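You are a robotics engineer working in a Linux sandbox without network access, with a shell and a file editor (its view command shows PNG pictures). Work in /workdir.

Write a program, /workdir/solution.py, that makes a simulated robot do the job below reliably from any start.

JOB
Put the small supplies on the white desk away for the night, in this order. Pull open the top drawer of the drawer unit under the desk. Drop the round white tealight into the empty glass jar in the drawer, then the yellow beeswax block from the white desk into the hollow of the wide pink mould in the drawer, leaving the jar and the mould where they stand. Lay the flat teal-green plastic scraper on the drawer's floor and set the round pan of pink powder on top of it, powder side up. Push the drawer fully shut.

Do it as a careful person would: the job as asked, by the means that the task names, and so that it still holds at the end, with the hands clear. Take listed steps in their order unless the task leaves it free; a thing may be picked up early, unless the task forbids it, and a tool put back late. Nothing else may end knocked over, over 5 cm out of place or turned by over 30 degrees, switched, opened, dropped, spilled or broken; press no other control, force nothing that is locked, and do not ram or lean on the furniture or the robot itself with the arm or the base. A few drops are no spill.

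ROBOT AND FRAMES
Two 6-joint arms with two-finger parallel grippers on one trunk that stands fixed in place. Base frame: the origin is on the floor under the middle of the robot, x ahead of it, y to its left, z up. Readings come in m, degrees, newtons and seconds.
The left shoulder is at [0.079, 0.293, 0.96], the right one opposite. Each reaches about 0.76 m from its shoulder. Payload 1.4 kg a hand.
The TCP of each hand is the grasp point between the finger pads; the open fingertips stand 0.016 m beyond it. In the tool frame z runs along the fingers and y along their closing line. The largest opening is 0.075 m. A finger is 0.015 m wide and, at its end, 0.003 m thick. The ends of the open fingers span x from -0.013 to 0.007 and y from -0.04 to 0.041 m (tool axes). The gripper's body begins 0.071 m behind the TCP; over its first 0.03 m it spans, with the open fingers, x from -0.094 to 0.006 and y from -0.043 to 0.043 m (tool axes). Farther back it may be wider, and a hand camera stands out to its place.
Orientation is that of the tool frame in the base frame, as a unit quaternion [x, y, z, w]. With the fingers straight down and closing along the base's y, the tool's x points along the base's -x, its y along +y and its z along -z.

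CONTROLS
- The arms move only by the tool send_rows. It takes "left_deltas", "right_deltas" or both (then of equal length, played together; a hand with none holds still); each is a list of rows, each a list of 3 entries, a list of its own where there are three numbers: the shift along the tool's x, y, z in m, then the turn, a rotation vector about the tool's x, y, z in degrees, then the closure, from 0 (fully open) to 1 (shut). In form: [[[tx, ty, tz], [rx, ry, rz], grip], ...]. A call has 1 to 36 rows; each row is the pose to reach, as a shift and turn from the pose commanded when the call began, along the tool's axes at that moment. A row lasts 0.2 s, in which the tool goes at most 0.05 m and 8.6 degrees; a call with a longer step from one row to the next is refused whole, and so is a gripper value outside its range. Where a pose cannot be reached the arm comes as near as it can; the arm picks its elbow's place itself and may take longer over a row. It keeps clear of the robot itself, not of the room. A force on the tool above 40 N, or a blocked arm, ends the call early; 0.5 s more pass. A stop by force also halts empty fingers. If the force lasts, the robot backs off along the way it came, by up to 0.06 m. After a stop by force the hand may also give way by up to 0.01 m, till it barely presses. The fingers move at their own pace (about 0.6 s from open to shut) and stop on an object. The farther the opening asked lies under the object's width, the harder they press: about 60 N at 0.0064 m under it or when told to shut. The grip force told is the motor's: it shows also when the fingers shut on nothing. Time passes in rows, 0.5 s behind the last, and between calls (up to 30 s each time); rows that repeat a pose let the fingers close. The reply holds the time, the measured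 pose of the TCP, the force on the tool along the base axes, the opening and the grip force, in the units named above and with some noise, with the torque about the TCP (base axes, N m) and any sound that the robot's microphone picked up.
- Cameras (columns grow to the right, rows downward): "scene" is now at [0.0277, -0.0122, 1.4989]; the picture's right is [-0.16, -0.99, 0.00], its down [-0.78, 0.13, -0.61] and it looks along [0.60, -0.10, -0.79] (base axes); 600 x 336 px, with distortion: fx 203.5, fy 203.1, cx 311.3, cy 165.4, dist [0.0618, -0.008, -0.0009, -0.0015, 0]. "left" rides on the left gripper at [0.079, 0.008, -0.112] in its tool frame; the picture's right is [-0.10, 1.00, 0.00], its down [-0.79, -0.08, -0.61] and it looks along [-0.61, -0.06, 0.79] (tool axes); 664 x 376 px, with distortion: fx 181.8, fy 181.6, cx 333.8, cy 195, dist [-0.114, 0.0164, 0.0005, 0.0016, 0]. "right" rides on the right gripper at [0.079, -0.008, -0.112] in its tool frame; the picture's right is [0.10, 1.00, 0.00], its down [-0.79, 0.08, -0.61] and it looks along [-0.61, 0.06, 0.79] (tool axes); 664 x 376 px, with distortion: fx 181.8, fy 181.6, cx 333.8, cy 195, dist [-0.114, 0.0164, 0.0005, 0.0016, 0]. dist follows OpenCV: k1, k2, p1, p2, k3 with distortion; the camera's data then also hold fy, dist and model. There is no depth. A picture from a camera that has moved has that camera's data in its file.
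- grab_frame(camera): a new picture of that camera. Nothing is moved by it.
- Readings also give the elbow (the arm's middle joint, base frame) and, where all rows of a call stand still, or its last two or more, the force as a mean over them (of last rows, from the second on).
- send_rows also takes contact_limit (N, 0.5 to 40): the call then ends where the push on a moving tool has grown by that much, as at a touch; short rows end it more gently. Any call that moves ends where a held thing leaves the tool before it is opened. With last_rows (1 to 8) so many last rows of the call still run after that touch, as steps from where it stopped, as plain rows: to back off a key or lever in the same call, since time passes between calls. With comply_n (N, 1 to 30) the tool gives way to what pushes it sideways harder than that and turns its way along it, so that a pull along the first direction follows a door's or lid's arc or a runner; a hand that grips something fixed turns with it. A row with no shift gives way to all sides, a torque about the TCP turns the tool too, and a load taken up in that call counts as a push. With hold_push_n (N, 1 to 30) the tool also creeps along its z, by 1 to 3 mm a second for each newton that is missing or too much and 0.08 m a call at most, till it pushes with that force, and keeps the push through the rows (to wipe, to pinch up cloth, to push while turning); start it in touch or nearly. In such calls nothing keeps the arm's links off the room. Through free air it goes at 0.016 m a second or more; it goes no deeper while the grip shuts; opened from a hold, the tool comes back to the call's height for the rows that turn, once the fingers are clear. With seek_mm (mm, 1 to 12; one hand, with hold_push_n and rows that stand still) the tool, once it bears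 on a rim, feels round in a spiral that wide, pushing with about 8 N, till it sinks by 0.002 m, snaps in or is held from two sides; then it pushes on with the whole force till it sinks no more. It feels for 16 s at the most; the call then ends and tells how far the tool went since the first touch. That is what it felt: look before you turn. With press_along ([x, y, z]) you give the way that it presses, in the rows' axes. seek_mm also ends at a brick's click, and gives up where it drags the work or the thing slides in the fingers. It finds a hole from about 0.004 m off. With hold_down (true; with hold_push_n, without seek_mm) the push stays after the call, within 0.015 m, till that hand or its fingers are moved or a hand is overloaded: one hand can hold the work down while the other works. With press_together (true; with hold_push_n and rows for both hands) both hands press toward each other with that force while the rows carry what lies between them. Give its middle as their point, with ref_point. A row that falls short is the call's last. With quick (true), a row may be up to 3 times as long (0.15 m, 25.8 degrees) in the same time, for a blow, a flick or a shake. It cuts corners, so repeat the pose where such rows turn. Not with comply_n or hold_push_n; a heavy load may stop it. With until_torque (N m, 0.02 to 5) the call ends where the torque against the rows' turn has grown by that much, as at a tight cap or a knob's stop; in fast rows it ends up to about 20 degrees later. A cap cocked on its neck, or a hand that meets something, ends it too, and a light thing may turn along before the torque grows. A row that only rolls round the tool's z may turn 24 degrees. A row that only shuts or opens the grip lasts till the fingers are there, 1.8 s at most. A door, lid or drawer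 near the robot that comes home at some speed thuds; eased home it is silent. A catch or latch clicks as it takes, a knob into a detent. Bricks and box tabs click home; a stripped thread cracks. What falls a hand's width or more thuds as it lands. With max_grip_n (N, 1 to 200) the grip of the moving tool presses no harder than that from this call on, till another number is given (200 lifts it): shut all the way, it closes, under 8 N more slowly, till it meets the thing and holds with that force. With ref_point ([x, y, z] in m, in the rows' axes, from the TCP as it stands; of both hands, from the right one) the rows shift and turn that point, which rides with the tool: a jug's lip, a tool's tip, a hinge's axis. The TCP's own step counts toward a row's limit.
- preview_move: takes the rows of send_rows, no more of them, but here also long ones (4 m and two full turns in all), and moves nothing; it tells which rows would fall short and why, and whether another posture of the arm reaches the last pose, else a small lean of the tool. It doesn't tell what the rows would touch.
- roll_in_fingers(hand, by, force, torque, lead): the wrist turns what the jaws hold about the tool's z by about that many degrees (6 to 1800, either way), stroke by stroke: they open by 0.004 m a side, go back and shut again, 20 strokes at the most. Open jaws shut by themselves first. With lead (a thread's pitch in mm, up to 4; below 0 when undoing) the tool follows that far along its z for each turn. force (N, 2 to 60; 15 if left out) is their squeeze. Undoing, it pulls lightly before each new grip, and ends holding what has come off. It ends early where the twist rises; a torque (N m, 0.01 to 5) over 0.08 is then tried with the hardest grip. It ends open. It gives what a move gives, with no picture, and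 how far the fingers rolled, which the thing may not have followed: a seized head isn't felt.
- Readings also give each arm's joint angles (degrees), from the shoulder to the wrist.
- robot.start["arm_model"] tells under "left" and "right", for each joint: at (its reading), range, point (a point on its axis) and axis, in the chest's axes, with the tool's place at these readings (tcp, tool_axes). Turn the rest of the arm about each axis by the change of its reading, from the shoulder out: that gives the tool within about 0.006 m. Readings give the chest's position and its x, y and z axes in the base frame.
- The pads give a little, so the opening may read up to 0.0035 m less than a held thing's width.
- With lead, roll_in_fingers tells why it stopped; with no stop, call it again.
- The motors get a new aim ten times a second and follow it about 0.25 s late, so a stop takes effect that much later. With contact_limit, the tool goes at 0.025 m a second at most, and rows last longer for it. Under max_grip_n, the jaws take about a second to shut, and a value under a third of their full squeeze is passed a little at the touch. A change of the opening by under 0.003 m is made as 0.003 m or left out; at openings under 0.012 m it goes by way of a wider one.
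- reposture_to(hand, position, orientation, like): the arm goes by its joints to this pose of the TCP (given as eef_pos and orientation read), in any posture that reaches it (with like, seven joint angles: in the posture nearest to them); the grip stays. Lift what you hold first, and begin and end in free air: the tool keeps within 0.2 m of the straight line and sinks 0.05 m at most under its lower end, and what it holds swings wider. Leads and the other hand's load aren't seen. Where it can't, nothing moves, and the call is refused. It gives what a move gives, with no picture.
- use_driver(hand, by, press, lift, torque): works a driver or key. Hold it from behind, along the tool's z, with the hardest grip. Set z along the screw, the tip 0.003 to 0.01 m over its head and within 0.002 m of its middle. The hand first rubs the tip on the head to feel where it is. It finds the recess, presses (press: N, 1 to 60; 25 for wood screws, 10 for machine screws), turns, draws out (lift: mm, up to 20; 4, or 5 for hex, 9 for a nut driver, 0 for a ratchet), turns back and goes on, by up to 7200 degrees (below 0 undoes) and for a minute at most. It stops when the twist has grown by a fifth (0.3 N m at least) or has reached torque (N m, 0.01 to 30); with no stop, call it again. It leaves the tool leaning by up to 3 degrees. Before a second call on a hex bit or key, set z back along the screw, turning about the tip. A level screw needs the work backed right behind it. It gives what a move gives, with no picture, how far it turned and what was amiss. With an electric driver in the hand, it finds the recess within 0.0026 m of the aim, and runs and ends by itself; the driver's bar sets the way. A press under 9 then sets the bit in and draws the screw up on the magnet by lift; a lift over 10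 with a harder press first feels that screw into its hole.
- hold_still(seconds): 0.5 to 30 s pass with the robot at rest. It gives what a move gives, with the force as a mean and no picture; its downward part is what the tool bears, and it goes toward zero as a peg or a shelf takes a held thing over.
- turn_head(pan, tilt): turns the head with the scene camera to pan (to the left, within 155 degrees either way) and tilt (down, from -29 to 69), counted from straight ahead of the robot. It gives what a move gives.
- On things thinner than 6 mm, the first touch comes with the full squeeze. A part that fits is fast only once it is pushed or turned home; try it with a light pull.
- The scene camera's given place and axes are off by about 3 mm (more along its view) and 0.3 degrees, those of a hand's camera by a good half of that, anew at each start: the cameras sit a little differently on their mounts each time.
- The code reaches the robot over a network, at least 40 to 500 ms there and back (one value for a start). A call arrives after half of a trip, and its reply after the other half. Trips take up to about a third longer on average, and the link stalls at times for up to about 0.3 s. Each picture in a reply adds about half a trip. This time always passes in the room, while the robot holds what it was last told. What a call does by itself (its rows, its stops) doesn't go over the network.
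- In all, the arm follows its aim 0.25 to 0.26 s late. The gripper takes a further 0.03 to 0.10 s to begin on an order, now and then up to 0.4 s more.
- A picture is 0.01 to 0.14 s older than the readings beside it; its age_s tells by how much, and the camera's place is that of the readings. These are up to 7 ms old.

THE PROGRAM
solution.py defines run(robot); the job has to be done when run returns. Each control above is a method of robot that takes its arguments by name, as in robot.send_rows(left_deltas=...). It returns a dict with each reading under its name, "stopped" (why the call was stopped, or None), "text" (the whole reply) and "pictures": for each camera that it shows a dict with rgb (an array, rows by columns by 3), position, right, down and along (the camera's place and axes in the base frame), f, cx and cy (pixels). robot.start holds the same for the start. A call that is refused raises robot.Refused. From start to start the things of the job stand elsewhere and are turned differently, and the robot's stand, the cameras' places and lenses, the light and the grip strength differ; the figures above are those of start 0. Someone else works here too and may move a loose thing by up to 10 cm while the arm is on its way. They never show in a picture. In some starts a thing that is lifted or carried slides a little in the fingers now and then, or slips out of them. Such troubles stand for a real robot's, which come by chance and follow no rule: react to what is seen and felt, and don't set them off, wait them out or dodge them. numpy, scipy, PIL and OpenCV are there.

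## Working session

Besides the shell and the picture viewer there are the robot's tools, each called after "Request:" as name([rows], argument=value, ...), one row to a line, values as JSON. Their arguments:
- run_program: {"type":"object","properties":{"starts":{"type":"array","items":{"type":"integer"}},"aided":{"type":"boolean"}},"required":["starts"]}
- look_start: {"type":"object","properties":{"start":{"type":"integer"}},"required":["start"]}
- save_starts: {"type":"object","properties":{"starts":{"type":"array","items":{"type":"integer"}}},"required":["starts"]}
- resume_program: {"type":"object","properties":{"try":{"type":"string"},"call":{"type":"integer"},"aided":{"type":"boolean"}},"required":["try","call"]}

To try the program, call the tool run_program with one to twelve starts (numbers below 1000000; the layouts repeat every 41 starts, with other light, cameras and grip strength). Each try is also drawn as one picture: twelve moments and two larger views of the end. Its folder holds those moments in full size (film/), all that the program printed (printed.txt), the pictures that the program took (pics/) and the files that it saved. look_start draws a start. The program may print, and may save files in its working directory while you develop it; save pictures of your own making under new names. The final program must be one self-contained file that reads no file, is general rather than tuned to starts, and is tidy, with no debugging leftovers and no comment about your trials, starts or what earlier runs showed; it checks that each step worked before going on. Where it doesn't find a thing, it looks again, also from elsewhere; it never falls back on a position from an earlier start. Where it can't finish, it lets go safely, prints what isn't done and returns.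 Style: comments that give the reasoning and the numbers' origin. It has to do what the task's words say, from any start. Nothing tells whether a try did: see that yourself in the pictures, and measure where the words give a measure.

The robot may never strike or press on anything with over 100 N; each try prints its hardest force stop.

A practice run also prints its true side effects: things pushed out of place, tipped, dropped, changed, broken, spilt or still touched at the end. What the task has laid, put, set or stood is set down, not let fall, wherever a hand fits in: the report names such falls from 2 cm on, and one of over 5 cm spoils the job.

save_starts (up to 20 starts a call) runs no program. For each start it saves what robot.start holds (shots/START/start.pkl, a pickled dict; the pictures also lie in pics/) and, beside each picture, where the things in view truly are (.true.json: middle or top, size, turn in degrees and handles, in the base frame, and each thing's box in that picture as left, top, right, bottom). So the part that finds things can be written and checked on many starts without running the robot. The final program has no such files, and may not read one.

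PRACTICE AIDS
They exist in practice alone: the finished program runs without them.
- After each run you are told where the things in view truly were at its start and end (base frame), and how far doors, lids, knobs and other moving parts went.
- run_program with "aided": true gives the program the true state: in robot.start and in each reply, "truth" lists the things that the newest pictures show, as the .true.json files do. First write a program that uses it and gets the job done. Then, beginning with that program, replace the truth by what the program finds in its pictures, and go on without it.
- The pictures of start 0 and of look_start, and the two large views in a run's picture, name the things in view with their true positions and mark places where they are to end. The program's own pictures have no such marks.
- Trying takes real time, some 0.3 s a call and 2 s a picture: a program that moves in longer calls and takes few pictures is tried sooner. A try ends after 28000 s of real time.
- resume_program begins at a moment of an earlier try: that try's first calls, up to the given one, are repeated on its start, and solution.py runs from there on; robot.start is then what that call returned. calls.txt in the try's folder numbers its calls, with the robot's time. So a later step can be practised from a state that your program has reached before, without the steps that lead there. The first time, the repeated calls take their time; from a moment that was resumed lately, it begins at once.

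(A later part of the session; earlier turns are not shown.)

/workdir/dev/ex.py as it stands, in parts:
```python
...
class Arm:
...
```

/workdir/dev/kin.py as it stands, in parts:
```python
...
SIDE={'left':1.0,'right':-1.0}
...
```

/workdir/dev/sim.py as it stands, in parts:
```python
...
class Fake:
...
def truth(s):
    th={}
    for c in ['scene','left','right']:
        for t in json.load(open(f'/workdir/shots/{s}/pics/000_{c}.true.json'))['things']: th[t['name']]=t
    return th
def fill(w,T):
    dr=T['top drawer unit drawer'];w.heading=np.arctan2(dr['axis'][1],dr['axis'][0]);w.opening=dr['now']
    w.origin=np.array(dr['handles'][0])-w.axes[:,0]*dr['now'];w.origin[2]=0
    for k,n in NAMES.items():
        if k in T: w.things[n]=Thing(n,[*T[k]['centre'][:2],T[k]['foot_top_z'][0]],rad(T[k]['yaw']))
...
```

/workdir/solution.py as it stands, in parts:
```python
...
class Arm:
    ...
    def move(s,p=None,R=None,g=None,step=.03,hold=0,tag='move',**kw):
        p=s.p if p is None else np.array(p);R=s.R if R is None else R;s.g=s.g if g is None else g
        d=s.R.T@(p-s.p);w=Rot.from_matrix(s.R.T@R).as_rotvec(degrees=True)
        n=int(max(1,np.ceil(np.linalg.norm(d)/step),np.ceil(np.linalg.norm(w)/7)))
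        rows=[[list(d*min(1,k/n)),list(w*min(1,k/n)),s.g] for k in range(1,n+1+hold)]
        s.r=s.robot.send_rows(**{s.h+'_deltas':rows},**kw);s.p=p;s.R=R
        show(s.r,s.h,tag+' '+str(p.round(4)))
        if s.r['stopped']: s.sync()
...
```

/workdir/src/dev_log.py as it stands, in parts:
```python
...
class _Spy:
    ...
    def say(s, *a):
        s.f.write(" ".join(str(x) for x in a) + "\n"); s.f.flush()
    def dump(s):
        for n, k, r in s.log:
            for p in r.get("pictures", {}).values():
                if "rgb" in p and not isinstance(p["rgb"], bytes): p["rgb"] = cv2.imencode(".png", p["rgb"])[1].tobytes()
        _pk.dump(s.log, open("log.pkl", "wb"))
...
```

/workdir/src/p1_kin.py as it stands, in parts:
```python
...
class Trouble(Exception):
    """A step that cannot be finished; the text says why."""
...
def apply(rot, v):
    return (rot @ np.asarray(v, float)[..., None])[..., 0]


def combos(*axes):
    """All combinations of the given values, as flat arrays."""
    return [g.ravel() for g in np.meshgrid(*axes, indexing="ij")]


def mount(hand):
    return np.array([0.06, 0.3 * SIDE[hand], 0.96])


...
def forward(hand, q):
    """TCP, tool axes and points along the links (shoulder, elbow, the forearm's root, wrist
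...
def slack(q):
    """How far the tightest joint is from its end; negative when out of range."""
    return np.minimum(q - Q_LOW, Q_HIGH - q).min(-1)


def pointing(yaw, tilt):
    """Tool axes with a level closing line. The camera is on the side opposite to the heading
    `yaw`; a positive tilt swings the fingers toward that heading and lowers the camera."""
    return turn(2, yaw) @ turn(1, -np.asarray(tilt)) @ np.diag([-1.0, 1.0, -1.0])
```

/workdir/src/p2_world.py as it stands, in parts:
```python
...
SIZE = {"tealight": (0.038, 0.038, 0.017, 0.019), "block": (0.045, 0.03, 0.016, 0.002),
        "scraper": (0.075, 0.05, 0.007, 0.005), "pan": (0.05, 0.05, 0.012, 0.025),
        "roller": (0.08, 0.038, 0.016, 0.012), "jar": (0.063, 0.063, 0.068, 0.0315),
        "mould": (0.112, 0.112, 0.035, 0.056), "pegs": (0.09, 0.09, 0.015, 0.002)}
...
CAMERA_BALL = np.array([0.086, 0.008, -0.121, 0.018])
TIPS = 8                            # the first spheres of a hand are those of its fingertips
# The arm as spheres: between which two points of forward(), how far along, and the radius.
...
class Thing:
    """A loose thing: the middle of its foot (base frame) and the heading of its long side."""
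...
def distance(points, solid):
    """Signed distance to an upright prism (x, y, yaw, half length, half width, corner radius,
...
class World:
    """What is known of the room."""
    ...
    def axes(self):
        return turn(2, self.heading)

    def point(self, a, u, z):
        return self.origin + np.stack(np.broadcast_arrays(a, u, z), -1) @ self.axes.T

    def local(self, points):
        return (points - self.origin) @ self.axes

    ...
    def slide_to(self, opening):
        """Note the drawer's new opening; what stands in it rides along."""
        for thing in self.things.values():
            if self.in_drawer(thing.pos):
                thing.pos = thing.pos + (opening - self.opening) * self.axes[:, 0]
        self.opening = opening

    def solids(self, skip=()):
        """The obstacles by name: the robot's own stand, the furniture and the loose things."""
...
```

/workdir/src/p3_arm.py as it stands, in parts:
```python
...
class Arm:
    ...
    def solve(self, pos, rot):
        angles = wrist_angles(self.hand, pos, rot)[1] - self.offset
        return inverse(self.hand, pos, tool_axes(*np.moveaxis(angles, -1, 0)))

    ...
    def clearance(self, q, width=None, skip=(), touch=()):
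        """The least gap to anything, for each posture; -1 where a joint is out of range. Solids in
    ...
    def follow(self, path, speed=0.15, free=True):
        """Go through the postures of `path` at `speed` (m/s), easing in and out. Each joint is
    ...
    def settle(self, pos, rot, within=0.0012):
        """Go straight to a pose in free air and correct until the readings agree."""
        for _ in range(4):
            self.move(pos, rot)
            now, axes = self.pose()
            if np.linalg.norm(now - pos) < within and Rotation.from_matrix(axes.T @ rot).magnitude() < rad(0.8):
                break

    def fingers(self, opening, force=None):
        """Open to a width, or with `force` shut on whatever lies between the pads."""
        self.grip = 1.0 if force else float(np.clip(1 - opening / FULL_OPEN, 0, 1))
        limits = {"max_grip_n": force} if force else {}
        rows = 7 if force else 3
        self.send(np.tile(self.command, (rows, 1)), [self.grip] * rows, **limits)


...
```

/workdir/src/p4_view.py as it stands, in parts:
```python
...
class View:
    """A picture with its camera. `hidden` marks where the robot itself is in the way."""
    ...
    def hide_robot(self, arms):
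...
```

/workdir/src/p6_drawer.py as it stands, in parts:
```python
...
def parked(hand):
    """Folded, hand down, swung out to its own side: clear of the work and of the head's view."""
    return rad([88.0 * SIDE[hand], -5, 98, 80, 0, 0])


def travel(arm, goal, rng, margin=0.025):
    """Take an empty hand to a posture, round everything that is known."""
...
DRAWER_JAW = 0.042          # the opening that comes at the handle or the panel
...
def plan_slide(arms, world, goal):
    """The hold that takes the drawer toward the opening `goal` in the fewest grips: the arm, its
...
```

```bash
cd /workdir; cat src/p3_arm.py
```

```text
# -------------------------------------------------------------------- an arm
# A joint comes to rest this far short of its command, against the way it last moved (friction).
DEAD_BAND = rad([0.22, 0.68, 0.65, 0.42, 0.38, 0.3])
LEVER = np.array([0.45, 0.45, 0.35, 0.25, 0.18, 0.1])      # m of travel for a radian of each joint
FULL_OPEN = 0.075


class Arm:
    """One arm. Postures `q` are joint readings; poses are where the tool truly is."""

    def __init__(self, robot, hand, world):
        self.robot, self.hand, self.world = robot, hand, world
        self.other = None
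        # The true tool axes differ from the read ones by an offset in each of tool_angles(),
        # while the TCP stays within a few mm. The offsets are learnt from the hand's pictures.
        self.offset, self.offset_cov = np.zeros(4), np.eye(4) * rad(2.0) ** 2
        self.band = np.stack([-DEAD_BAND, DEAD_BAND])
        self.grip, self.load = 0.0, np.zeros((0, 4))
        self.note(robot.start)
        self.command = self.q.copy()

    def note(self, reply):
        self.reply = reply
        self.pos = np.array(reply[self.hand + "_eef_pos"], float)
        self.q = inverse(self.hand, self.pos, Rotation.from_quat(reply[self.hand + "_orientation"]).as_matrix())
        self.width = reply[self.hand + "_width"]

    def pose(self, q=None):
        q = self.q if q is None else q
        return forward(self.hand, q)[0], tool_axes(*np.moveaxis(tool_angles(q) + self.offset, -1, 0))

    def solve(self, pos, rot):
        angles = wrist_angles(self.hand, pos, rot)[1] - self.offset
        return inverse(self.hand, pos, tool_axes(*np.moveaxis(angles, -1, 0)))

    # ---- clearance
    def spheres(self, q, width=None):
        """Centres and radii: fingertips, the rest of the hand, what it holds, and the arm."""
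        pad = [0, (self.width if width is None else width) / 2, 0, 0]
        fingers = np.stack([FINGER + pad, (FINGER + pad) * [1, -1, 1, 1]], 1).reshape(-1, 4)
        balls = np.vstack([fingers, BODY, CAMERA_BALL * [1, SIDE[self.hand], 1, 1], self.load])
        pos, _, points = forward(self.hand, q)
        on_hand = pos[..., None, :] + balls[:, :3] @ np.swapaxes(self.pose(q)[1], -1, -2)
        first, second, share = LINKS[:, 0].astype(int), LINKS[:, 1].astype(int), LINKS[:, 2:3]
        on_arm = points[..., first, :] * (1 - share) + points[..., second, :] * share
        return np.concatenate([on_hand, on_arm], -2), np.r_[balls[:, 3], LINKS[:, 3]]

    def clearance(self, q, width=None, skip=(), touch=()):
        """The least gap to anything, for each posture; -1 where a joint is out of range. Solids in
        `skip` do not count, those in `touch` only for what lies behind the fingertips."""
        q = np.asarray(q)
        gaps = np.full(q.shape[:-1], -1.0)
        valid = slack(q) > 0
        if not valid.any():
            return gaps
        centres, radii = self.spheres(q[valid], width)
        centres = centres.astype(np.float32)
        least = np.full(len(centres), 1.0)
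        for name, solid in self.world.solids(skip).items():
            gap = distance(centres, np.float32(solid)) - radii
            if name == "platform":
                gap[:, -1] = 1.0            # the upper arm is mounted on it
            least = np.minimum(least, gap[:, TIPS if name in touch else 0:].min(1))
        theirs, their_radii = self.other.spheres(self.other.q)
        for centre, radius in zip(theirs[-len(LINKS) - 8::2], their_radii[-len(LINKS) - 8::2]):
            gap = np.linalg.norm(centres[:, ::2] - centre, axis=-1) - radii[::2] - radius
            least = np.minimum(least, gap.min(1) - 0.04)
        # The camera on its rod can fold back against its own arm.
        camera = centres[:, 2 * len(FINGER) + len(BODY), None]
        gap = np.linalg.norm(camera - centres[:, -len(LINKS) + 1:], axis=-1) - radii[-len(LINKS) + 1:]
        gaps[valid] = np.minimum(least, gap.min(1) - CAMERA_BALL[3])
        return gaps

    # ---- moving
    def send(self, commands, grips, **limits):
        """Play commanded postures as rows. False if the robot stopped or fell short."""
        for start in range(0, len(commands), 36):
            pos0, rot0, _ = forward(self.hand, self.command)
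            pos, rot, _ = forward(self.hand, commands[start:start + 36])
            turns = Rotation.from_matrix(rot0.T @ rot).as_rotvec(degrees=True)
            rows = [[shift.tolist(), spin.tolist(), float(grip)]
                    for shift, spin, grip in zip((pos - pos0) @ rot0, turns, grips[start:])]
            reply = self.robot.send_rows(**{self.hand + "_deltas": rows}, **limits)
            self.note(reply)
            self.other.note(reply)
            if reply["stopped"] or "out of reach" in reply["text"]:
                self.command = self.q.copy()        # the robot now holds about where it is
                return False
            self.command = commands[start:start + 36][-1]
        return True

    def follow(self, path, speed=0.15, free=True):
        """Go through the postures of `path` at `speed` (m/s), easing in and out. Each joint is
        commanded ahead by its dead band; in `free` air the band is measured anew afterwards."""
        path = np.vstack([self.q, path])
        pos, rot, _ = forward(self.hand, path)
        spin = Rotation.from_matrix(np.swapaxes(rot[:-1], 1, 2) @ rot[1:]).magnitude()
        # Turning counts as 0.33 m a radian, which keeps a row under the robot's 8.6 degrees.
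        steps = np.max([np.linalg.norm(np.diff(pos, axis=0), axis=1), 0.33 * spin,
                        0.25 * np.abs(np.diff(path, axis=0)).max(1)], axis=0)
        along = np.r_[0, np.cumsum(steps + 1e-9)]
        count = int(np.ceil(along[-1] / (0.2 * speed))) + 1
        pace = np.minimum(1, 0.4 * np.minimum(np.arange(count + 1) + 1, np.arange(count, -1, -1) + 1))
        pace = np.r_[pace[:-1], pace[-2:-1], pace[-1:]] if count > 3 else pace
        marks = np.cumsum(pace) / pace.sum() * along[-1]
        wanted = np.stack([np.interp(marks, along, joint) for joint in path.T], 1)
        lead, commands = self.command - self.q, []
        for step, q in zip(np.diff(np.vstack([self.q, wanted]), axis=0), wanted):
            lead = np.clip(lead + 10 * step, *self.band)
            commands.append(q + lead)
        before = self.q
        done = self.send(self.spaced(commands), [self.grip] * 1000)
        if done and free:
            last = path[-1] - np.array([np.interp(along[-1] - 0.015, along, joint) for joint in path.T])
            moved = (np.abs(last) > rad(0.2)) & (np.abs(self.q - before) > rad(0.2))
            lag = np.clip(self.command - self.q, -2.5 * DEAD_BAND, 2.5 * DEAD_BAND)
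            self.band[0] = np.where(moved & (last < 0), np.minimum(lag, 0), self.band[0])
            self.band[1] = np.where(moved & (last > 0), np.maximum(lag, 0), self.band[1])
        return done

    def spaced(self, commands):
        """The commands, with more put between any two that are too far apart for one row."""
        rows = [self.command]
        for q in commands:
            (pos0, pos1), (rot0, rot1), _ = forward(self.hand, np.stack([rows[-1], q]))
            size = max(np.linalg.norm(pos1 - pos0) / 0.044, Rotation.from_matrix(rot0.T @ rot1).magnitude() / rad(7.6))
            rows.extend(np.linspace(rows[-1], q, int(size) + 2)[1:])
        return np.array(rows[1:])

    def line(self, pos, rot=None):
        """Postures along the straight way from here to a pose."""
        pos0, rot0 = self.pose()
        rot = rot0 if rot is None else rot
        spin = Rotation.from_matrix(rot0.T @ rot).as_rotvec()
        count = int(max(np.linalg.norm(pos - pos0) / 0.01, np.linalg.norm(spin) / 0.05)) + 2
        share = np.linspace(0, 1, count)[1:, None]
        return self.solve(pos0 + share * (pos - pos0), rot0 @ Rotation.from_rotvec(share * spin).as_matrix())

    def move(self, pos, rot=None, speed=0.08, free=True):
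        """Go straight to a pose, as far as the joints allow."""
        path = self.line(pos, rot)
        return self.follow(np.clip(path, Q_LOW - rad(2), Q_HIGH + rad(2)), speed, free)

    def settle(self, pos, rot, within=0.0012):
        """Go straight to a pose in free air and correct until the readings agree."""
        for _ in range(4):
            self.move(pos, rot)
            now, axes = self.pose()
            if np.linalg.norm(now - pos) < within and Rotation.from_matrix(axes.T @ rot).magnitude() < rad(0.8):
                break

    def fingers(self, opening, force=None):
        """Open to a width, or with `force` shut on whatever lies between the pads."""
        self.grip = 1.0 if force else float(np.clip(1 - opening / FULL_OPEN, 0, 1))
        limits = {"max_grip_n": force} if force else {}
        rows = 7 if force else 3
        self.send(np.tile(self.command, (rows, 1)), [self.grip] * rows, **limits)


# -------------------------------------------------------------- finding a way
def find_way(start, goal, postures, gap_at, low, high, rng):
    """A clear way between two points of some space, by two random trees that grow together.
    `postures` maps points to joint angles and `gap_at` postures to their spare clearance."""
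    def steps(a, b):
        qa, qb = postures(np.stack([a, b]))
        return np.linspace(a, b, int(max(np.abs((qb - qa) * LEVER).sum(), 0.2 * np.abs(b - a).max()) / 0.015) + 2)

    def reach(a, b):
        """The last clear point on the way from a to b, and whether that is b."""
        points = steps(a, b)
        q = postures(points)
        bad = gap_at(q) < 0
        bad[1:] |= np.abs(np.diff(q, axis=0)).max(1) > 0.35
        bad[0] = False
        return (points[max(bad.argmax() - 2, 0)], False) if bad.any() else (b, True)

    trees = [[(start, None)], [(goal, None)]]
    way = [start, goal] if reach(start, goal)[1] else None
    for count in range(500):
        if way:
            break
        grown, other = trees[count % 2], trees[1 - count % 2]
        spread = rng.choice([0.08, 0.16, 0.3]) * (high - low)
        aim = np.clip(start + rng.random() * (goal - start) + rng.normal(size=len(start)) * spread, low, high)
        ends = []
        for tree in (grown, other):
            near = min(tree, key=lambda node: np.abs((node[0] - aim) / (high - low)).sum())
            aim, met = reach(near[0], aim)
            tree.append((aim, near))
            ends.append(tree[-1])
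        if met:
            halves = [[], []]
            for half, node in zip(halves, ends[::-1] if count % 2 else ends):
                while node:
                    half.append(node[0])
                    node = node[1]
            way = halves[0][::-1] + halves[1][1:]
    if way is None:
        return None
    for _ in range(40 if len(way) > 2 else 0):      # take short cuts
        i, j = np.sort(rng.integers(0, len(way) - 1, 2))
        a, b = (way[k] + rng.random() * (way[k + 1] - way[k]) for k in (i, j))
        if i < j and reach(a, b)[1]:
            way = way[:i + 1] + [a, b] + way[j + 1:]
    return postures(np.vstack([steps(a, b)[1:] for a, b in zip(way, way[1:])]))
```

```bash
cd /workdir; cat src/p4_view.py src/p6_drawer.py src/dev_log.py dev/sim.py
```

```text
# ------------------------------------------------------------------ pictures
class View:
    """A picture with its camera. `hidden` marks where the robot itself is in the way."""

    def __init__(self, picture):
        self.rgb = picture["rgb"].astype(np.float32)
        self.grey = self.rgb.mean(2)
        self.focal = np.array([picture["f"], picture.get("fy", picture["f"])])
        self.centre = np.array([picture["cx"], picture["cy"]])
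        self.dist = np.array(picture.get("dist", np.zeros(5)), float)
        self.pos = np.array(picture["position"], float)
        self.rot = Rotation.from_matrix(np.stack([picture[k] for k in ("right", "down", "along")], 1)).as_matrix()
        self.hidden = np.zeros(self.grey.shape, np.uint8)

    def pixels(self, local):
        """Pixels of points given in the camera's own axes; far outside where there are none."""
        xy = local[..., :2] / np.maximum(local[..., 2:], 1e-4)
        x, y, r2 = xy[..., 0], xy[..., 1], (xy ** 2).sum(-1)
        k1, k2, p1, p2, _ = self.dist
        bent = xy * (1 + k1 * r2 + k2 * r2 * r2)[..., None] + np.stack(
            [2 * p1 * x * y + p2 * (r2 + 2 * x * x), p1 * (r2 + 2 * y * y) + 2 * p2 * x * y], -1)
        return np.where((r2 < 5.5)[..., None], bent * self.focal + self.centre, -999.0)

    def project(self, points):
        return self.pixels((points - self.pos) @ self.rot)

    def at(self, uv, image):
        """The image between its pixels; NaN outside of it and behind the robot."""
        place = [uv[..., 1], uv[..., 0]]
        blocked = map_coordinates(self.hidden, place, order=0, cval=1) > 0
        return np.where(blocked, np.nan, map_coordinates(image, place, order=1, mode="nearest"))

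    def sample(self, points, image):
        return self.at(self.project(points), image)

    def hide_balls(self, centres, radii):
        """Mark spheres as hidden, by their outline as seen from the camera."""
        angles = np.linspace(0, 2 * np.pi, 14)[:, None]
        for centre, radius in zip(centres, radii):
            sight = centre - self.pos
            side = unit(np.cross(sight, [0.3, 0.5, 0.8]))
            rim = centre + radius * (np.cos(angles) * side + np.sin(angles) * np.cross(unit(sight), side))
            self.hide_hull(rim)

    def hide_hull(self, points, grow=0):
        uv = self.project(points)
        uv = uv[uv[:, 0] > -999]
        if len(uv) > 2:
            hull = cv2.convexHull(np.round(uv).astype(np.int32))
            cv2.fillConvexPoly(self.hidden, hull, 1)
            if grow:
                cv2.polylines(self.hidden, [hull], True, 1, 2 * grow)

    def hide_robot(self, arms):
        x, y, z = combos([-0.08, 0.16], np.linspace(-0.42, 0.42, 15), [0.865, 0.9])
        self.hide_hull(np.stack([x, y, z], 1))
        for arm in arms:
            centres, radii = arm.spheres(arm.q)
            shoulder, elbow = forward(arm.hand, arm.q)[2][:2]
            self.hide_balls(centres, radii + 0.012)
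            self.hide_balls(shoulder + np.linspace(-0.15, 1, 8)[:, None] * (elbow - shoulder), [0.052] * 8)

    def segments(self):
        """Straight edges: for each, the normal of its plane of sight, the ray to its middle
        (both in the camera's axes) and the angle that it spans."""
        x, y = np.meshgrid(np.arange(-420.0, 420), np.arange(-260.0, 240))
        focal = self.focal[0]
        uv = self.pixels(np.stack([x / focal, y / focal, np.ones_like(x)], -1)).astype(np.float32)
        flat = cv2.remap(self.grey, uv[..., 0], uv[..., 1], cv2.INTER_CUBIC, borderMode=cv2.BORDER_REPLICATE)
        found = cv2.createLineSegmentDetector(cv2.LSD_REFINE_STD, 0.8, 0.8, 1.0).detect(
            flat.clip(0, 255).astype(np.uint8))[0]
        ends = np.zeros((0, 2, 2)) if found is None else found.reshape(-1, 2, 2)
        rays = unit(np.concatenate([(ends - [420, 260]) / focal, np.ones(ends.shape[:2] + (1,))], -1))
        share = np.linspace(0, 1, 9)[:, None]
        along = self.pixels(rays[:, :1] * (1 - share) + rays[:, 1:] * share)
        normals = np.cross(rays[:, 0], rays[:, 1])
        span = np.linalg.norm(normals, axis=1)
        keep = (span > 0.07) & (np.isnan(self.at(along, self.grey)).mean(1) < 0.3)
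        return unit(normals[keep]), unit(rays[keep].sum(1)), span[keep]


def robust_step(residual, jacobian, sigma, prior_info, prior_pull, scale):
    """One Gauss-Newton step in which residuals well beyond `scale` lose their weight."""
    weight = 1 / (1 + (residual / scale) ** 2) ** 2 / sigma ** 2
    info = jacobian.T @ (jacobian * weight[:, None]) + prior_info
    return -np.linalg.solve(info, jacobian.T @ (weight * residual) + prior_info @ prior_pull), info


def learn_tilt(arm, view):
    """Most straight edges in the room run along the desk's three axes. How they lie in a hand's
    picture tells the hand's true orientation to about 0.3 degrees, and so the arm's offsets."""
    normals, middles, span = view.segments()
    sigma = np.hypot(0.004 / span, 0.004)           # 0.75 px over the length, and 0.25 degrees
    angles = tool_angles(arm.q)
    in_tool = tool_axes(*angles).T @ view.rot

    def misfit(offset):
        axes = (tool_axes(*(angles + offset)) @ in_tool).T @ arm.world.axes
        return normals @ axes / np.maximum(np.sqrt(1 - (middles @ axes) ** 2), 0.2)

    # Play in the gears shifts the offsets a little from posture to posture.
    cov = arm.offset_cov + np.eye(4) * rad(0.25) ** 2
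    offset, rows, info = arm.offset.copy(), np.arange(len(span)), np.linalg.inv(cov)
    for width in (0.06, 0.03, 0.015, 0.008, 0.004, 0, 0, 0):
        all_three = misfit(offset)
        nearest = np.abs(all_three).argmin(1)
        residual = all_three[rows, nearest]
        jacobian = np.stack([(misfit(offset + 1e-5 * e)[rows, nearest] - residual) / 1e-5 for e in np.eye(4)], 1)
        step, info = robust_step(residual, jacobian, sigma, np.linalg.inv(cov), offset - arm.offset,
                                 2 * np.hypot(sigma, width))
        offset += step
    arm.offset, arm.offset_cov = offset, np.linalg.inv(info)


def hand_view(arm, picture):
    """The view of a hand's camera, put where the camera truly is."""
    view = View(picture)
    pos, read, _ = forward(arm.hand, arm.q)
    view.hide_robot([arm.other])
    for side in (1, -1):                            # its own fingers and body
        pad = arm.width / 2
        finger = [[x, side * (pad + y), z] for x, z, thick in ((0.007, 0.016, 0.003), (-0.006, 0.016, 0.003),
                  (0.008, -0.058, 0.026), (-0.095, -0.058, 0.026)) for y in (0, thick)]
        view.hide_hull(pos + np.array(finger) @ read.T, grow=5)
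    body = np.stack(combos([-0.095, 0.008], [-0.048, 0.048], [-0.056, -0.087]), 1)
    view.hide_hull(pos + body @ read.T, grow=4)
    column = np.stack(combos([-0.06, -0.012], [-0.032, 0.032], [-0.08, -0.11, -0.13]), 1)
    view.hide_hull(pos + column @ read.T, grow=4)
    learn_tilt(arm, view)
    error = arm.pose()[1] @ read.T
    view.pos, view.rot = pos + error @ (view.pos - pos), error @ view.rot
    return view


def edge_offsets(view, uv, normals, image, reach):
    """Where along each normal (px, within `reach`) the image falls most steeply, and how steeply."""
    steps = np.arange(-reach, reach + 0.1, 0.5)
    profile = view.at(uv[:, None] + steps[:, None] * normals[:, None], image)
    fall = gaussian_filter1d(-np.gradient(profile, 0.5, axis=1), 1.0, axis=1, truncate=2)
    blocked = np.isnan(fall[:, len(steps) // 2])
    fall = np.nan_to_num(fall)
    k, rows = fall[:, 1:-1].argmax(1) + 1, np.arange(len(uv))
    before, peak, after = fall[rows, k - 1], fall[rows, k], fall[rows, k + 1]
    shift = 0.25 * (before - after) / np.minimum(before - 2 * peak + after, -1e-6)
    return steps[k] + shift.clip(-0.5, 0.5), np.where(blocked | (before == 0) | (after == 0), 0, peak)


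def box_mean(image, rows, cols, least=0.25):
    """For each cell, the mean of `image` over the given offsets (from, to); NaN where less than
    the share `least` of them was seen."""
    kernel = np.zeros((2 * max(np.abs(rows)) + 1, 2 * max(np.abs(cols)) + 1), np.float32)
    r, c = kernel.shape[0] // 2, kernel.shape[1] // 2
    kernel[r + rows[0]:r + rows[1] + 1, c + cols[0]:c + cols[1] + 1] = 1
    return kernel_mean(image, kernel, least)


def kernel_mean(image, kernel, least):
    kernel = np.float32(kernel / kernel.sum())
    total, seen = (cv2.filter2D(np.float32(layer), -1, kernel, borderType=cv2.BORDER_CONSTANT)
                   for layer in (np.nan_to_num(image), np.isfinite(image)))
    return np.where(seen > least, total / np.maximum(seen, 1e-3), np.nan)


# ------------------------------------------------------------ finding the desk
def find_desk(view):
    """The desk frame (origin, heading) from the free corner of the white top, or None."""
    # The room's level edges run two ways, at right angles: this gives the heading but for quarter turns.
    normals, _, span = view.segments()
    level = np.cross(normals @ view.rot.T, UP)
    headings, trial = np.arctan2(level[:, 1], level[:, 0]), rad(np.arange(0, 90, 0.25))
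    votes = (span * np.exp(-(wrap(trial[:, None] - headings, np.pi / 2) / rad(1.2)) ** 2)).sum(1)
    light, cell = np.log(view.rgb[..., 2] + 8), 0.005        # blue parts the white top best from the beige floor
    a, u = np.meshgrid(*[np.arange(-1.3, 1.3, cell)] * 2, indexing="ij")
    best = (0.0, None, None)
    for heading in trial[votes.argmax()] + np.arange(4) * np.pi / 2:
        plane = np.stack([a, u, np.full_like(a, DESK_TOP)], -1) @ turn(2, heading).T
        top = view.sample(plane, light)
        # A corner is bright inside both of its edges, and the strip behind the front edge is even.
        front = box_mean(top, (-6, -2), (-110, -4)) - box_mean(top, (2, 6), (-110, -4))
        end = box_mean(top, (-60, -4), (-6, -2)) - box_mean(top, (-60, -4), (2, 6))
        beyond = np.nan_to_num(box_mean(top, (-6, -2), (4, 24)) - box_mean(top, (2, 6), (4, 24)))
        rough = box_mean(np.abs(top - box_mean(top, (-3, 3), (-3, 3))), (-60, -4), (-100, -4))
        score = np.nan_to_num(np.minimum(front, end) + 0.3 * (front + end) - np.abs(beyond) - 5 * rough, nan=-1)
        score[np.hypot(a, u - DESK_END) > 0.9] = -1          # the handle is within the robot's reach
        k = np.unravel_index(score.argmax(), score.shape)
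        if score[k] > best[0]:
            best = (score[k], plane[k], heading)
    if best[1] is None:
        return None
    # Fit the two edges to a fraction of a pixel. Points and outward normals are from the corner.
    front, end = np.linspace(-0.7, -0.01, 70), np.linspace(-0.33, -0.01, 40)
    points = np.vstack([np.outer(front, [0, 1, 0]), np.outer(end, [1, 0, 0])])
    outward = np.repeat([[1, 0, 0], [0, 1, 0]], [len(front), len(end)], axis=0)
    fit = np.r_[best[1][:2], best[2]]

    def place(x, shift=0.0):
        return view.project(np.r_[x[:2], DESK_TOP] + (points + shift) @ turn(2, x[2]).T)

    for reach in (4, 3, 2, 2):
        uv = place(fit)
        run = unit(place(fit, 0.001 * np.cross(UP, outward)) - uv)
        normals = np.stack([-run[:, 1], run[:, 0]], 1)
        offset, strength = edge_offsets(view, uv, normals, view.grey, reach)
        jacobian = np.stack([((place(fit + 1e-5 * e) - uv) * normals).sum(1) / 1e-5 for e in np.eye(3)], 1)
        good = strength > 3
        if min(good[:len(front)].sum(), good[len(front):].sum()) < 8:
            return None
        fit += robust_step(-offset[good], jacobian[good], 0.3, np.eye(3), np.zeros(3), reach / 2)[0]
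    return np.r_[fit[:2], 0] - turn(2, fit[2]) @ [DESK_EDGE, DESK_END, 0], wrap(fit[2])


# ------------------------------------------------------------------ travelling
def parked(hand):
    """Folded, hand down, swung out to its own side: clear of the work and of the head's view."""
    return rad([88.0 * SIDE[hand], -5, 98, 80, 0, 0])


def travel(arm, goal, rng, margin=0.025):
    """Take an empty hand to a posture, round everything that is known."""
    ends = np.stack([arm.q, goal])
    for share in (1.0, 0.6, 0.3):
        way = find_way(arm.q, goal, lambda q: q, spare_gap(arm, ends, share * margin), Q_LOW, Q_HIGH, rng)
        if way is not None:
            return arm.follow(way, 0.2)
    raise Trouble("no clear way for the %s arm" % arm.hand)


def spare_gap(arm, ends, margin):
    """Clearance beyond the margin. Near an end that is itself tighter, the margin shrinks to suit."""
    tight = arm.clearance(np.clip(ends, Q_LOW + 1e-3, Q_HIGH - 1e-3)) - 0.002

    def gap_at(q):
        away = np.abs((q[:, None] - ends) * LEVER).sum(-1)
        near = np.where(away.min(1, keepdims=True) < 0.04, np.clip(q, Q_LOW + 1e-3, Q_HIGH - 1e-3), q)
        return arm.clearance(near) - np.minimum(margin, (tight + 0.1 * away).min(1))
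    return gap_at


# ------------------------------------------------------------------ the drawer
DRAWER_JAW = 0.042          # the opening that comes at the handle or the panel


def drawer_holds(world):
    """Ways to hold the shut drawer: TCP, tool axes, thickness held and a cost for each."""
    # The bar, from the front and above. The hand may be swung about its closing line.
    u, pitch, swing, flip = combos([-0.04, -0.02, 0, 0.02, 0.04], rad(np.arange(10, 71, 10)),
                                   rad(np.arange(-50, 51, 10)), [0, np.pi])
    facing = np.array([[0, 0, -1.0], [1, 0, 0], [0, -1, 0]])
    rot = turn(1, -pitch) @ facing @ turn(1, swing) @ turn(2, flip)
    bar = (world.point(0.0, u, BAR_Z) + 0.002 * (world.axes @ rot)[..., 2], world.axes @ rot,
           np.full(len(u), BAR_WIDTH), 0.3 * swing ** 2 + 2 * np.abs(u) + 0.2 * (pitch - 0.5) ** 2)
    # The top edge of the front panel, from above; of use once the drawer is out from under the desk.
    u, swing, flip = combos(np.arange(-0.15, 0.151, 0.03), rad(np.arange(-30, 51, 10)), [0.5 * np.pi, -0.5 * np.pi])
    rot = world.axes @ pointing(flip, swing)
    panel = (world.point((PANEL_FACE + PANEL_BACK) / 2, u, PANEL_TOP - 0.017) - TIP * rot[..., 2], rot,
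             np.full(len(u), PANEL_FACE - PANEL_BACK), 0.25 + 0.3 * swing ** 2 + np.abs(u))
    return [np.concatenate(pair) for pair in zip(bar, panel)]


def plan_slide(arms, world, goal):
    """The hold that takes the drawer toward the opening `goal` in the fewest grips: the arm, its
    pose, the thickness held and the opening at which it has to let go."""
    pos, rot, thick, cost = drawer_holds(world)
    now, out = world.opening, world.axes[:, 0]
    stops = np.linspace(now, goal, int(abs(goal - now) / 0.03) + 2)
    gaps = []
    try:
        for stop in stops:
            world.slide_to(stop)
            at = pos + stop * out
            gaps.append([np.min([
                arm.clearance(arm.solve(at, rot), DRAWER_JAW, skip=("handle",), touch=("front_wall",)) + 0.002,
                arm.clearance(arm.solve(at - 0.05 * rot[..., 2], rot), DRAWER_JAW),
                slack(arm.solve(at, rot)) * 0.15 + 0.002], axis=0) for arm in arms])
    finally:
        world.slide_to(now)
    gaps = np.array(gaps)                           # stop, arm, hold
    # Backward from the goal: the cheapest chain of grips from each stop on.
    rest, first = np.r_[np.full(len(stops) - 1, np.inf), 0.0], {}
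    for i in range(len(stops) - 2, -1, -1):
        least = np.minimum.accumulate(gaps[i:], axis=0)[1:]
        total = np.where(least > 0.005, 1 + cost + 0.006 / np.clip(least, 1e-3, 0.02), np.inf) + rest[i + 1:, None, None]
        rest[i], first[i] = total.min(), np.unravel_index(total.argmin(), total.shape)
    if not np.isfinite(rest[0]):
        return None
    span, which, k = first[0]
    return arms[which], pos[k] + now * out, rot[k], thick[k], stops[span + 1]




# ---- development only
import pickle as _pk, time as _tm, traceback as _tb
class _Spy:
    def __init__(s, robot):
        s._r = robot; s.log = [("start", {}, robot.start)]; s.start = robot.start; s.Refused = robot.Refused
        s.truth = {}; s._t(robot.start); s.f = open("trace.txt", "w")
    def _t(s, r):
        for t in r.get("truth") or []: s.truth[t["name"]] = t
    def __getattr__(s, name):
        def call(**k):
            r = getattr(s._r, name)(**k); s.log.append((name, k, r)); s._t(r)
            extra = [l for l in r["text"].split("\n") if not l.startswith(("left_", "right_", "chest", "head", "time_s", "taken")) and "allow" not in l]
            h = "left" if "left_deltas" in k else "right" if "right_deltas" in k else k.get("hand")
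            if h and h + "_eef_pos" in r:
                s.f.write(f"  #{len(s.log)-1} {r['time_s']} {h[0]} n={len(k.get(h+'_deltas', []))} {r[h+'_eef_pos']} F{r[h+'_force']} w={r[h+'_width']} g={r[h+'_grip_force']} {r['stopped'] or ''} {extra or ''}\n")
            else: s.f.write(f"  #{len(s.log)-1} {name} {k} {extra or ''}\n")
            s.f.flush(); return r
        return call
    def say(s, *a):
        s.f.write(" ".join(str(x) for x in a) + "\n"); s.f.flush()
    def dump(s):
        for n, k, r in s.log:
            for p in r.get("pictures", {}).values():
                if "rgb" in p and not isinstance(p["rgb"], bytes): p["rgb"] = cv2.imencode(".png", p["rgb"])[1].tobytes()
        _pk.dump(s.log, open("log.pkl", "wb"))
np.set_printoptions(precision=4, suppress=True, linewidth=200)
import sys,pickle,json,glob,time
exec(''.join(open(f).read() for f in sorted(glob.glob('/workdir/src/p*.py'))))
np.set_printoptions(precision=3,suppress=True,linewidth=200)
NAMES={'tealight':'tealight','yellow beeswax block':'block','green plastic wax scraper':'scraper','pan of pink mica':'pan','red glue tape roller':'roller','spare candle jar':'jar','flat pink lotus mould':'mould'}
class Fake:
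    def __init__(s,n): s.start=pickle.load(open(f'/workdir/shots/{n}/start.pkl','rb'))
def truth(s):
    th={}
    for c in ['scene','left','right']:
        for t in json.load(open(f'/workdir/shots/{s}/pics/000_{c}.true.json'))['things']: th[t['name']]=t
    return th
def fill(w,T):
    dr=T['top drawer unit drawer'];w.heading=np.arctan2(dr['axis'][1],dr['axis'][0]);w.opening=dr['now']
    w.origin=np.array(dr['handles'][0])-w.axes[:,0]*dr['now'];w.origin[2]=0
    for k,n in NAMES.items():
        if k in T: w.things[n]=Thing(n,[*T[k]['centre'][:2],T[k]['foot_top_z'][0]],rad(T[k]['yaw']))
def setup(s):
    w=World();fill(w,truth(s));r=Fake(s);A=[Arm(r,h,w) for h in SIDE];A[0].other,A[1].other=A[1],A[0]
    for a in A: a.q=parked(a.hand)
    return w,A
def load(run):
    L=pickle.load(open(run+'/log.pkl','rb'))
    for n,k,r in L:
        for p in r.get('pictures',{}).values():
            if isinstance(p['rgb'],bytes): p['rgb']=cv2.imdecode(np.frombuffer(p['rgb'],np.uint8),1)
    return L
```

```bash
cd /workdir; cat > /tmp/t1.py <<'E'
exec(open('/workdir/dev/sim.py').read())
print(forward('left',parked('left'))[0])
res=[]
for s in range(40):
    w=World();fill(w,truth(s));r=Fake(s);A=[Arm(r,h,w) for h in SIDE];A[0].other,A[1].other=A[1],A[0]
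    o=[]
    for a in A:
        path=np.linspace(a.q,parked(a.hand),30)
        o+= [a.clearance(path).min(), forward(a.hand,path)[0][:,2].min()]
        a.q=parked(a.hand)
    res.append(o)
res=np.array(res);print(res.min(0),res.argmin(0)); print(np.sort(res[:,0])[:8],np.sort(res[:,2])[:8])
E
python3 /tmp/t1.py; cat dev/cam.py dev/fit0.py dev/mos.py; cat shots/0/pics/000_scene.true.json | head -c 2500
```

```text
[0.068 0.53  1.026]
[-1.     0.924  0.071  0.922] [23  1 21 22]
[-1.    -1.    -1.    -1.     0.059  0.06   0.069  0.069] [0.071 0.072 0.072 0.072 0.072 0.072 0.072 0.072]
import numpy as np,cv2,json,pickle
def camR(p):
    M=np.stack([p['right'],p['down'],p['along']],1).astype(float);U,_,V=np.linalg.svd(M);return U@V
def proj(p,X,R=None,c=None):
    R=camR(p) if R is None else R;c=np.array(p['position']) if c is None else c
    Y=(np.asarray(X,float)-c)@R;z=np.maximum(Y[...,2],1e-3);x=Y[...,0]/z;y=Y[...,1]/z
    k1,k2,p1,p2,_=p['dist'];r2=x*x+y*y;f=1+k1*r2+k2*r2*r2
    uv=np.stack([p['f']*(x*f+2*p1*x*y+p2*(r2+2*x*x))+p['cx'],p['fy']*(y*f+p1*(r2+2*y*y)+2*p2*x*y)+p['cy']],-1)
    uv[(Y[...,2]<1e-2)|(r2>6)]=-1e3
    return uv
def rays(p,uv):
    uv=np.asarray(uv,float);K=np.array([[p['f'],0,p['cx']],[0,p['fy'],p['cy']],[0,0,1]])
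    n=cv2.undistortPointsIter(uv.reshape(-1,1,2),K,np.array(p['dist'],float),None,None,(3,60,1e-9)).reshape(uv.shape)
    d=np.concatenate([n,np.ones(uv.shape[:-1]+(1,))],-1);return d/np.linalg.norm(d,axis=-1,keepdims=True)
def truth(s):
    th={}
    for c in ['scene','left','right']:
        for t in json.load(open(f'/workdir/shots/{s}/pics/000_{c}.true.json'))['things']: th[t['name']]=t
    return th
def deskframe(dr):
    a=np.array(dr['axis'],float);a/=np.linalg.norm(a);O=np.array(dr['handles'][0])-a*dr['now'];O[2]=0
    return O,np.stack([a,[-a[1],a[0],0],[0,0,1]],1)
def start(s): return pickle.load(open(f'/workdir/shots/{s}/start.pkl','rb'))
def sample(p,X,**k):
    uv=proj(p,X,**k).astype(np.float32)
    im=cv2.remap(p['rgb'],uv[...,0],uv[...,1],cv2.INTER_CUBIC).astype(np.float32)
    H,W=p['rgb'].shape[:2];im[(uv[...,0]<1)|(uv[...,0]>W-2)|(uv[...,1]<1)|(uv[...,1]>H-2)]=np.nan
    return im
def grid(im,x0,y0,res,step=.1,sx=1,sy=1):
    im=np.ascontiguousarray(np.nan_to_num(im).clip(0,255).astype(np.uint8));H,W=im.shape[:2]
    for v in np.arange(-2,2,step):
        c=int(round((v-x0)/res*sx));r=int(round((v-y0)/res*sy))
        if 0<=c<W: im[::6,c]=(255,0,0);cv2.putText(im,f'{v:.2f}',(c+2,12),0,.4,(255,0,0),1)
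        if 0<=r<H: im[r,::6]=(255,0,0);cv2.putText(im,f'{v:.2f}',(2,r-2),0,.4,(255,0,0),1)
    return im
from man import *
from scipy.ndimage import map_coordinates,gaussian_filter
def ring(r,z,n=32): t=np.linspace(0,2*np.pi,n,endpoint=False);return np.stack([r*np.cos(t),r*np.sin(t),z+0*t],1)
def rbox(l,w,r,z):
    t=np.radians([0,30,60,90]);P=[]
    for k,(sx,sy) in enumerate(((1,1),(-1,1),(-1,-1),(1,-1))):
        P+=[[sx*(l/2-r)+r*np.cos(a+k*np.pi/2),sy*(w/2-r)+r*np.sin(a+k*np.pi/2),z] for a in t]
    return np.array(P)
MODEL={'pan':ring(.022,.012),'yel':np.vstack([rbox(.045,.03,.002,0),rbox(.045,.03,.002,.016)]),'gre':np.vstack([rbox(.075,.05,.005,0),rbox(.075,.05,.005,.006)])}
CH={'pan':[1,-1,0],'yel':[.5,.5,-1],'gre':[-1,.6,.4]}
def hullpts(V,R,c,step):
    Y=(V-c)@R;n=(Y[:,:2]/Y[:,2:]).astype(np.float32);i=cv2.convexHull(n,returnPoints=False)[:,0];j=np.roll(i,-1)
    L=np.linalg.norm(n[j]-n[i],axis=1);S=np.r_[0,np.cumsum(L)];s=np.linspace(0,S[-1],64,endpoint=False)
    k=np.searchsorted(S,s,'right')-1;t=(s-S[k])/L[k]
    return i[k],j[k],t[:,None]
def fit(p,R,c,kind,x0,free_z=True):
    F=p['rgb'].astype(np.float32)@np.array(CH[kind],np.float32);G=p['rgb'].max(2).astype(np.float32)
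    M=MODEL[kind];x=np.array(x0,float)
    def V(x): return M@Rz(x[3]).T+x[:3]
    for it,rg in enumerate((16,12,8,5,3,3)):
        i,j,t=hullpts(V(x),R,c,0)
        f=lambda x,e=0:proj(p,V(x)[i]*(1-t-e)+V(x)[j]*(t+e),R,c)
        uv=f(x);T=f(x,.01)-uv;T/=np.linalg.norm(T,axis=1,keepdims=True)+1e-12;N=np.stack([T[:,1],-T[:,0]],1)
        s=np.arange(-rg,rg+.1,.5);Q=uv[:,None]+s[None,:,None]*N[:,None]
        pr=map_coordinates(F,[Q[...,1],Q[...,0]],order=1,cval=np.nan);g=gaussian_filter(-np.gradient(pr,axis=1),(0,1.2))
        good=~np.isnan(g).any(1);g=np.nan_to_num(g);k=g[:,1:-1].argmax(1)+1;a=np.arange(len(k))
        d=s[k]+.25*(g[a,k-1]-g[a,k+1])/np.minimum(g[a,k-1]-2*g[a,k]+g[a,k+1],-1e-6)
        O=uv+(d+3)[:,None]*N;good&=(g[a,k]>2)&(map_coordinates(G,[O[:,1],O[:,0]],order=1)>80)
        J=np.stack([((f(x+1e-5*v)-uv)*N).sum(1)/1e-5 for v in np.eye(4)],1)
        dx=np.zeros(4);P=np.diag(1/np.array([.05,.05,.03 if it>1 else .005,.3])**2)
        for _ in range(5):
            e=d-J@dx;w=good/(1+(e/(rg/4))**2)/.5**2
            dx=np.linalg.solve(J.T@(J*w[:,None])+P,J.T@(w*d))
        x+=dx
    return x,good.mean(),np.sqrt(np.mean(e[good]**2)) if good.any() else 9
import sys,cv2,numpy as np
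# usage: mos.py out cols scale files...
out,cols,sc=sys.argv[1],int(sys.argv[2]),float(sys.argv[3])
ims=[]
for f in sys.argv[4:]:
    im=cv2.imread(f);c=np.zeros((376,664,3),np.uint8)
    if im.shape[0]>376 or im.shape[1]>664: 
        k=min(376/im.shape[0],664/im.shape[1]);im=cv2.resize(im,None,fx=k,fy=k,interpolation=cv2.INTER_AREA)
    c[:im.shape[0],:im.shape[1]]=im
    c=cv2.resize(c,None,fx=sc,fy=sc,interpolation=cv2.INTER_CUBIC if sc>1 else cv2.INTER_AREA)
    cv2.putText(c,f.split('/')[-1][:-4],(5,18),0,0.55,(0,0,255),2);ims.append(c)
while len(ims)%cols: ims.append(ims[0]*0)
cv2.imwrite(out,np.vstack([np.hstack(ims[i:i+cols]) for i in range(0,len(ims),cols)]))
{"time_s": 0.0, "things": [{"name": "top drawer unit drawer", "centre": [0.84, 0.162, 0.554], "handles": [[0.645, -0.034, 0.57]], "moves": "slides", "axis": [-0.71, -0.71, 0.0], "now": 0.0, "shut_open": [0.0, 0.535], "box": [261, 146, 312, 210]}, {"name": "tealight", "centre": [0.496, 0.151, 0.758], "size": [0.038, 0.038, 0.017], "yaw": -144.0, "tilt": 0, "foot_top_z": [0.75, 0.767], "box": [253, 185, 259, 195]}, {"name": "yellow beeswax block", "centre": [0.725, 0.203, 0.758], "size": [0.045, 0.03, 0.016], "yaw": 144.0, "tilt": 0, "foot_top_z": [0.75, 0.766], "box": [238, 146, 248, 157]}, {"name": "green plastic wax scraper", "centre": [0.712, 0.298, 0.753], "size": [0.075, 0.05, 0.007], "yaw": 61.0, "tilt": 0, "foot_top_z": [0.75, 0.757]}, {"name": "pan of pink mica", "centre": [0.56, 0.299, 0.756], "size": [0.05, 0.05, 0.012], "yaw": 38.0, "tilt": 0, "foot_top_z": [0.75, 0.762]}]}
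```

View /workdir/start0/pics/000_scene.png

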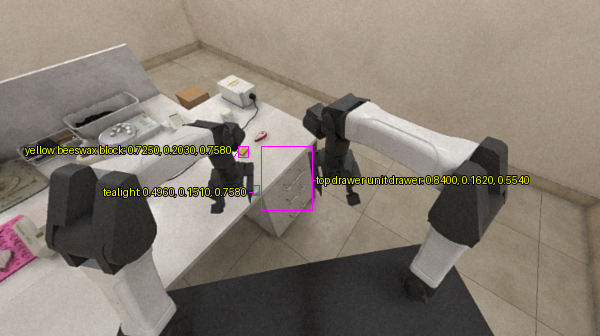

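```bash
cd /workdir; cat >> src/p6_drawer.py <<'E'
def viewpoint(arms, target, ranges):
    """The arm and posture from which a hand's camera best sees `target`, clear of its own fingers
    and from one of the given distances (the first is the one wanted)."""
    best = (np.inf, None, None)
    for arm in arms:
        bearing = np.arctan2(*(target - mount(arm.hand))[1::-1])
        yaw, tilt, far = combos(bearing + rad(np.arange(-90, 91, 22.5)), rad(np.arange(-30, 61, 10)), ranges)
        rot = pointing(yaw, tilt)
        sight = apply(rot, SIGHT)
        q = arm.solve(target - far[:, None] * sight - apply(rot, CAMERA_BALL[:3] * [1, 0, 1]), rot)
        line = target - np.linspace(0.15, 1, 18)[:, None, None] * far[:, None] * sight
        open_view = np.min([distance(line, solid).min(0) for solid in arm.world.solids(SIZE).values()], axis=0)
        cost = (3 * (1 + sight[:, 2]) + 4 * np.abs(far - ranges[0]) + 0.3 * np.abs((q - arm.q) * LEVER).sum(1)
                + 10 * np.maximum(0.04 - open_view, 0))
        cost[(arm.clearance(q) < 0.025) | (slack(q) < rad(3)) | (open_view < 0.005)] = np.inf
        if cost.min() < best[0]:
            best = (cost.min(), arm, q[cost.argmin()])
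    return best[1:]


E
python3 - <<'E'
import re
p='/workdir/src/p2_world.py';s=open(p).read()
s=s.replace("TIPS = 8 ","SIGHT = np.array([-0.26, 0.0, 0.966])   # a line of sight that passes well clear of the fingertips\nTIPS = 8 ")
open(p,'w').write(s)
E
cat > src/p8_job.py <<'E'
# --------------------------------------------------------------------- the job
class Job:
    def __init__(self, robot):
        self.robot, self.world, self.rng = robot, World(), np.random.default_rng(0)
        self.arms = [Arm(robot, hand, self.world) for hand in SIDE]
        self.arms[0].other, self.arms[1].other = self.arms[::-1]

    # ---- looking
    def head_view(self, target):
        sight = target - np.array(self.robot.start["pictures"]["scene"]["position"])
        pan, tilt = np.degrees([np.arctan2(sight[1], sight[0]), np.arctan2(-sight[2], np.hypot(*sight[:2]))])
        self.robot.turn_head(pan=float(np.clip(pan, -100, 100)), tilt=float(np.clip(tilt, 0, 68)))
        view = View(self.robot.grab_frame(camera="scene")["pictures"]["scene"])
        view.hide_robot(self.arms)
        return view

    def hand_view(self, arm):
        return hand_view(arm, self.robot.grab_frame(camera=arm.hand)["pictures"][arm.hand])

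    def look_at(self, target, ranges=(0.24, 0.2, 0.3, 0.36, 0.45), arms=None):
        arm, q = viewpoint(arms or self.arms, target, ranges)
        if arm is None:
            return None
        self.go(arm, q)
        return self.hand_view(arm)

    # ---- moving
    def park(self, arm):
        if np.abs(arm.q - parked(arm.hand)).max() > 0.1:
            travel(arm, parked(arm.hand), self.rng)

    def go(self, arm, q):
        self.park(arm.other)
        travel(arm, q, self.rng)

    def slide_drawer(self, goal):
        world = self.world
        out = world.axes[:, 0]
        for _ in range(6):
            if abs(world.opening - goal) < 0.012:
                return
            for arm in self.arms:
                self.park(arm)
            plan = plan_slide(self.arms, world, goal)
            if plan is None:
                raise Trouble("the drawer is out of reach")
            arm, pos, rot, thick, stop = plan
            self.robot.say("slide", arm.hand, pos, rot[:, 2], thick, stop)
            arm.fingers(DRAWER_JAW)
            self.go(arm, arm.solve(pos - 0.05 * rot[:, 2], rot))
            self.hand_view(arm)
            arm.settle(pos - 0.05 * rot[:, 2], rot, 0.003)
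            arm.move(pos, rot, 0.06, free=False)
            arm.fingers(0, force=40)
            self.robot.say("held", arm.width, world.local(arm.pos), world.local(pos))
            if abs(arm.width - thick) < 0.004:
                first, start = arm.pos, world.opening
                arm.move(pos + (stop - start) * out, rot, 0.1, free=False)
                world.slide_to(start + (arm.pos - first) @ out)
                self.robot.say("opening", world.opening, arm.width)
            arm.fingers(DRAWER_JAW)
            arm.move(arm.pos - 0.05 * rot[:, 2], rot)
            self.hand_view(arm)


E
cat > src/dev_a.py <<'E'
NAMES={'tealight':'tealight','yellow beeswax block':'block','green plastic wax scraper':'scraper','pan of pink mica':'pan','red glue tape roller':'roller','spare candle jar':'jar','flat pink lotus mould':'mould'}
def _fill(w,T):
    dr=T['top drawer unit drawer']
    if w.origin is None:
        w.heading=np.arctan2(dr['axis'][1],dr['axis'][0]);w.opening=dr['now']
        w.origin=np.array(dr['handles'][0])-w.axes[:,0]*dr['now'];w.origin[2]=0
    for k,n in NAMES.items():
        if k in T: w.things[n]=Thing(n,[*T[k]['centre'][:2],T[k]['foot_top_z'][0]],rad(T[k]['yaw']))
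def run(robot):
    robot=_Spy(robot)
    try:
        j=Job(robot);w=j.world
        for a in j.arms: a.follow(np.linspace(a.q,parked(a.hand),20)[1:],0.2)
        v=j.head_view(np.array([0.55,0,0.75]))
        _fill(w,robot.truth)
        j.head_view(w.point(-0.1,-0.05,0.75))
        _fill(w,robot.truth)
        j.slide_drawer(0.53)
        for a in j.arms: j.park(a); a.fingers(0.075)
        j.head_view(w.point(0.2,0,0.56))
        _fill(w,robot.truth)
        for p in [(0.33,0,0.54),(0.12,0,0.54),(-0.15,0.08,0.75),(-0.15,-0.12,0.75),(-0.15,-0.32,0.75)]:
            j.look_at(w.point(*p),(0.3,0.26,0.36,0.45) if p[2]<0.7 else (0.24,0.2,0.3,0.36,0.45))
        for n in ('jar','mould'): print(n, w.local(w.things[n].pos)-[w.opening,0,0], np.degrees(w.things[n].yaw-w.heading))
    except Exception: print(_tb.format_exc()[-800:])
    robot.dump()
E
cat > build.sh <<'E'
#!/bin/sh
# ./build.sh dev_a  -> development build;  ./build.sh  -> final program
cd /workdir
if [ -n "$1" ]; then cat src/p*.py src/dev_log.py src/$1.py > solution.py; else cat src/p*.py | grep -v '\.say(' > solution.py; fi
python3 -m py_compile solution.py
E
chmod +x build.sh; ./build.sh dev_a
```

```text
(no output)
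```

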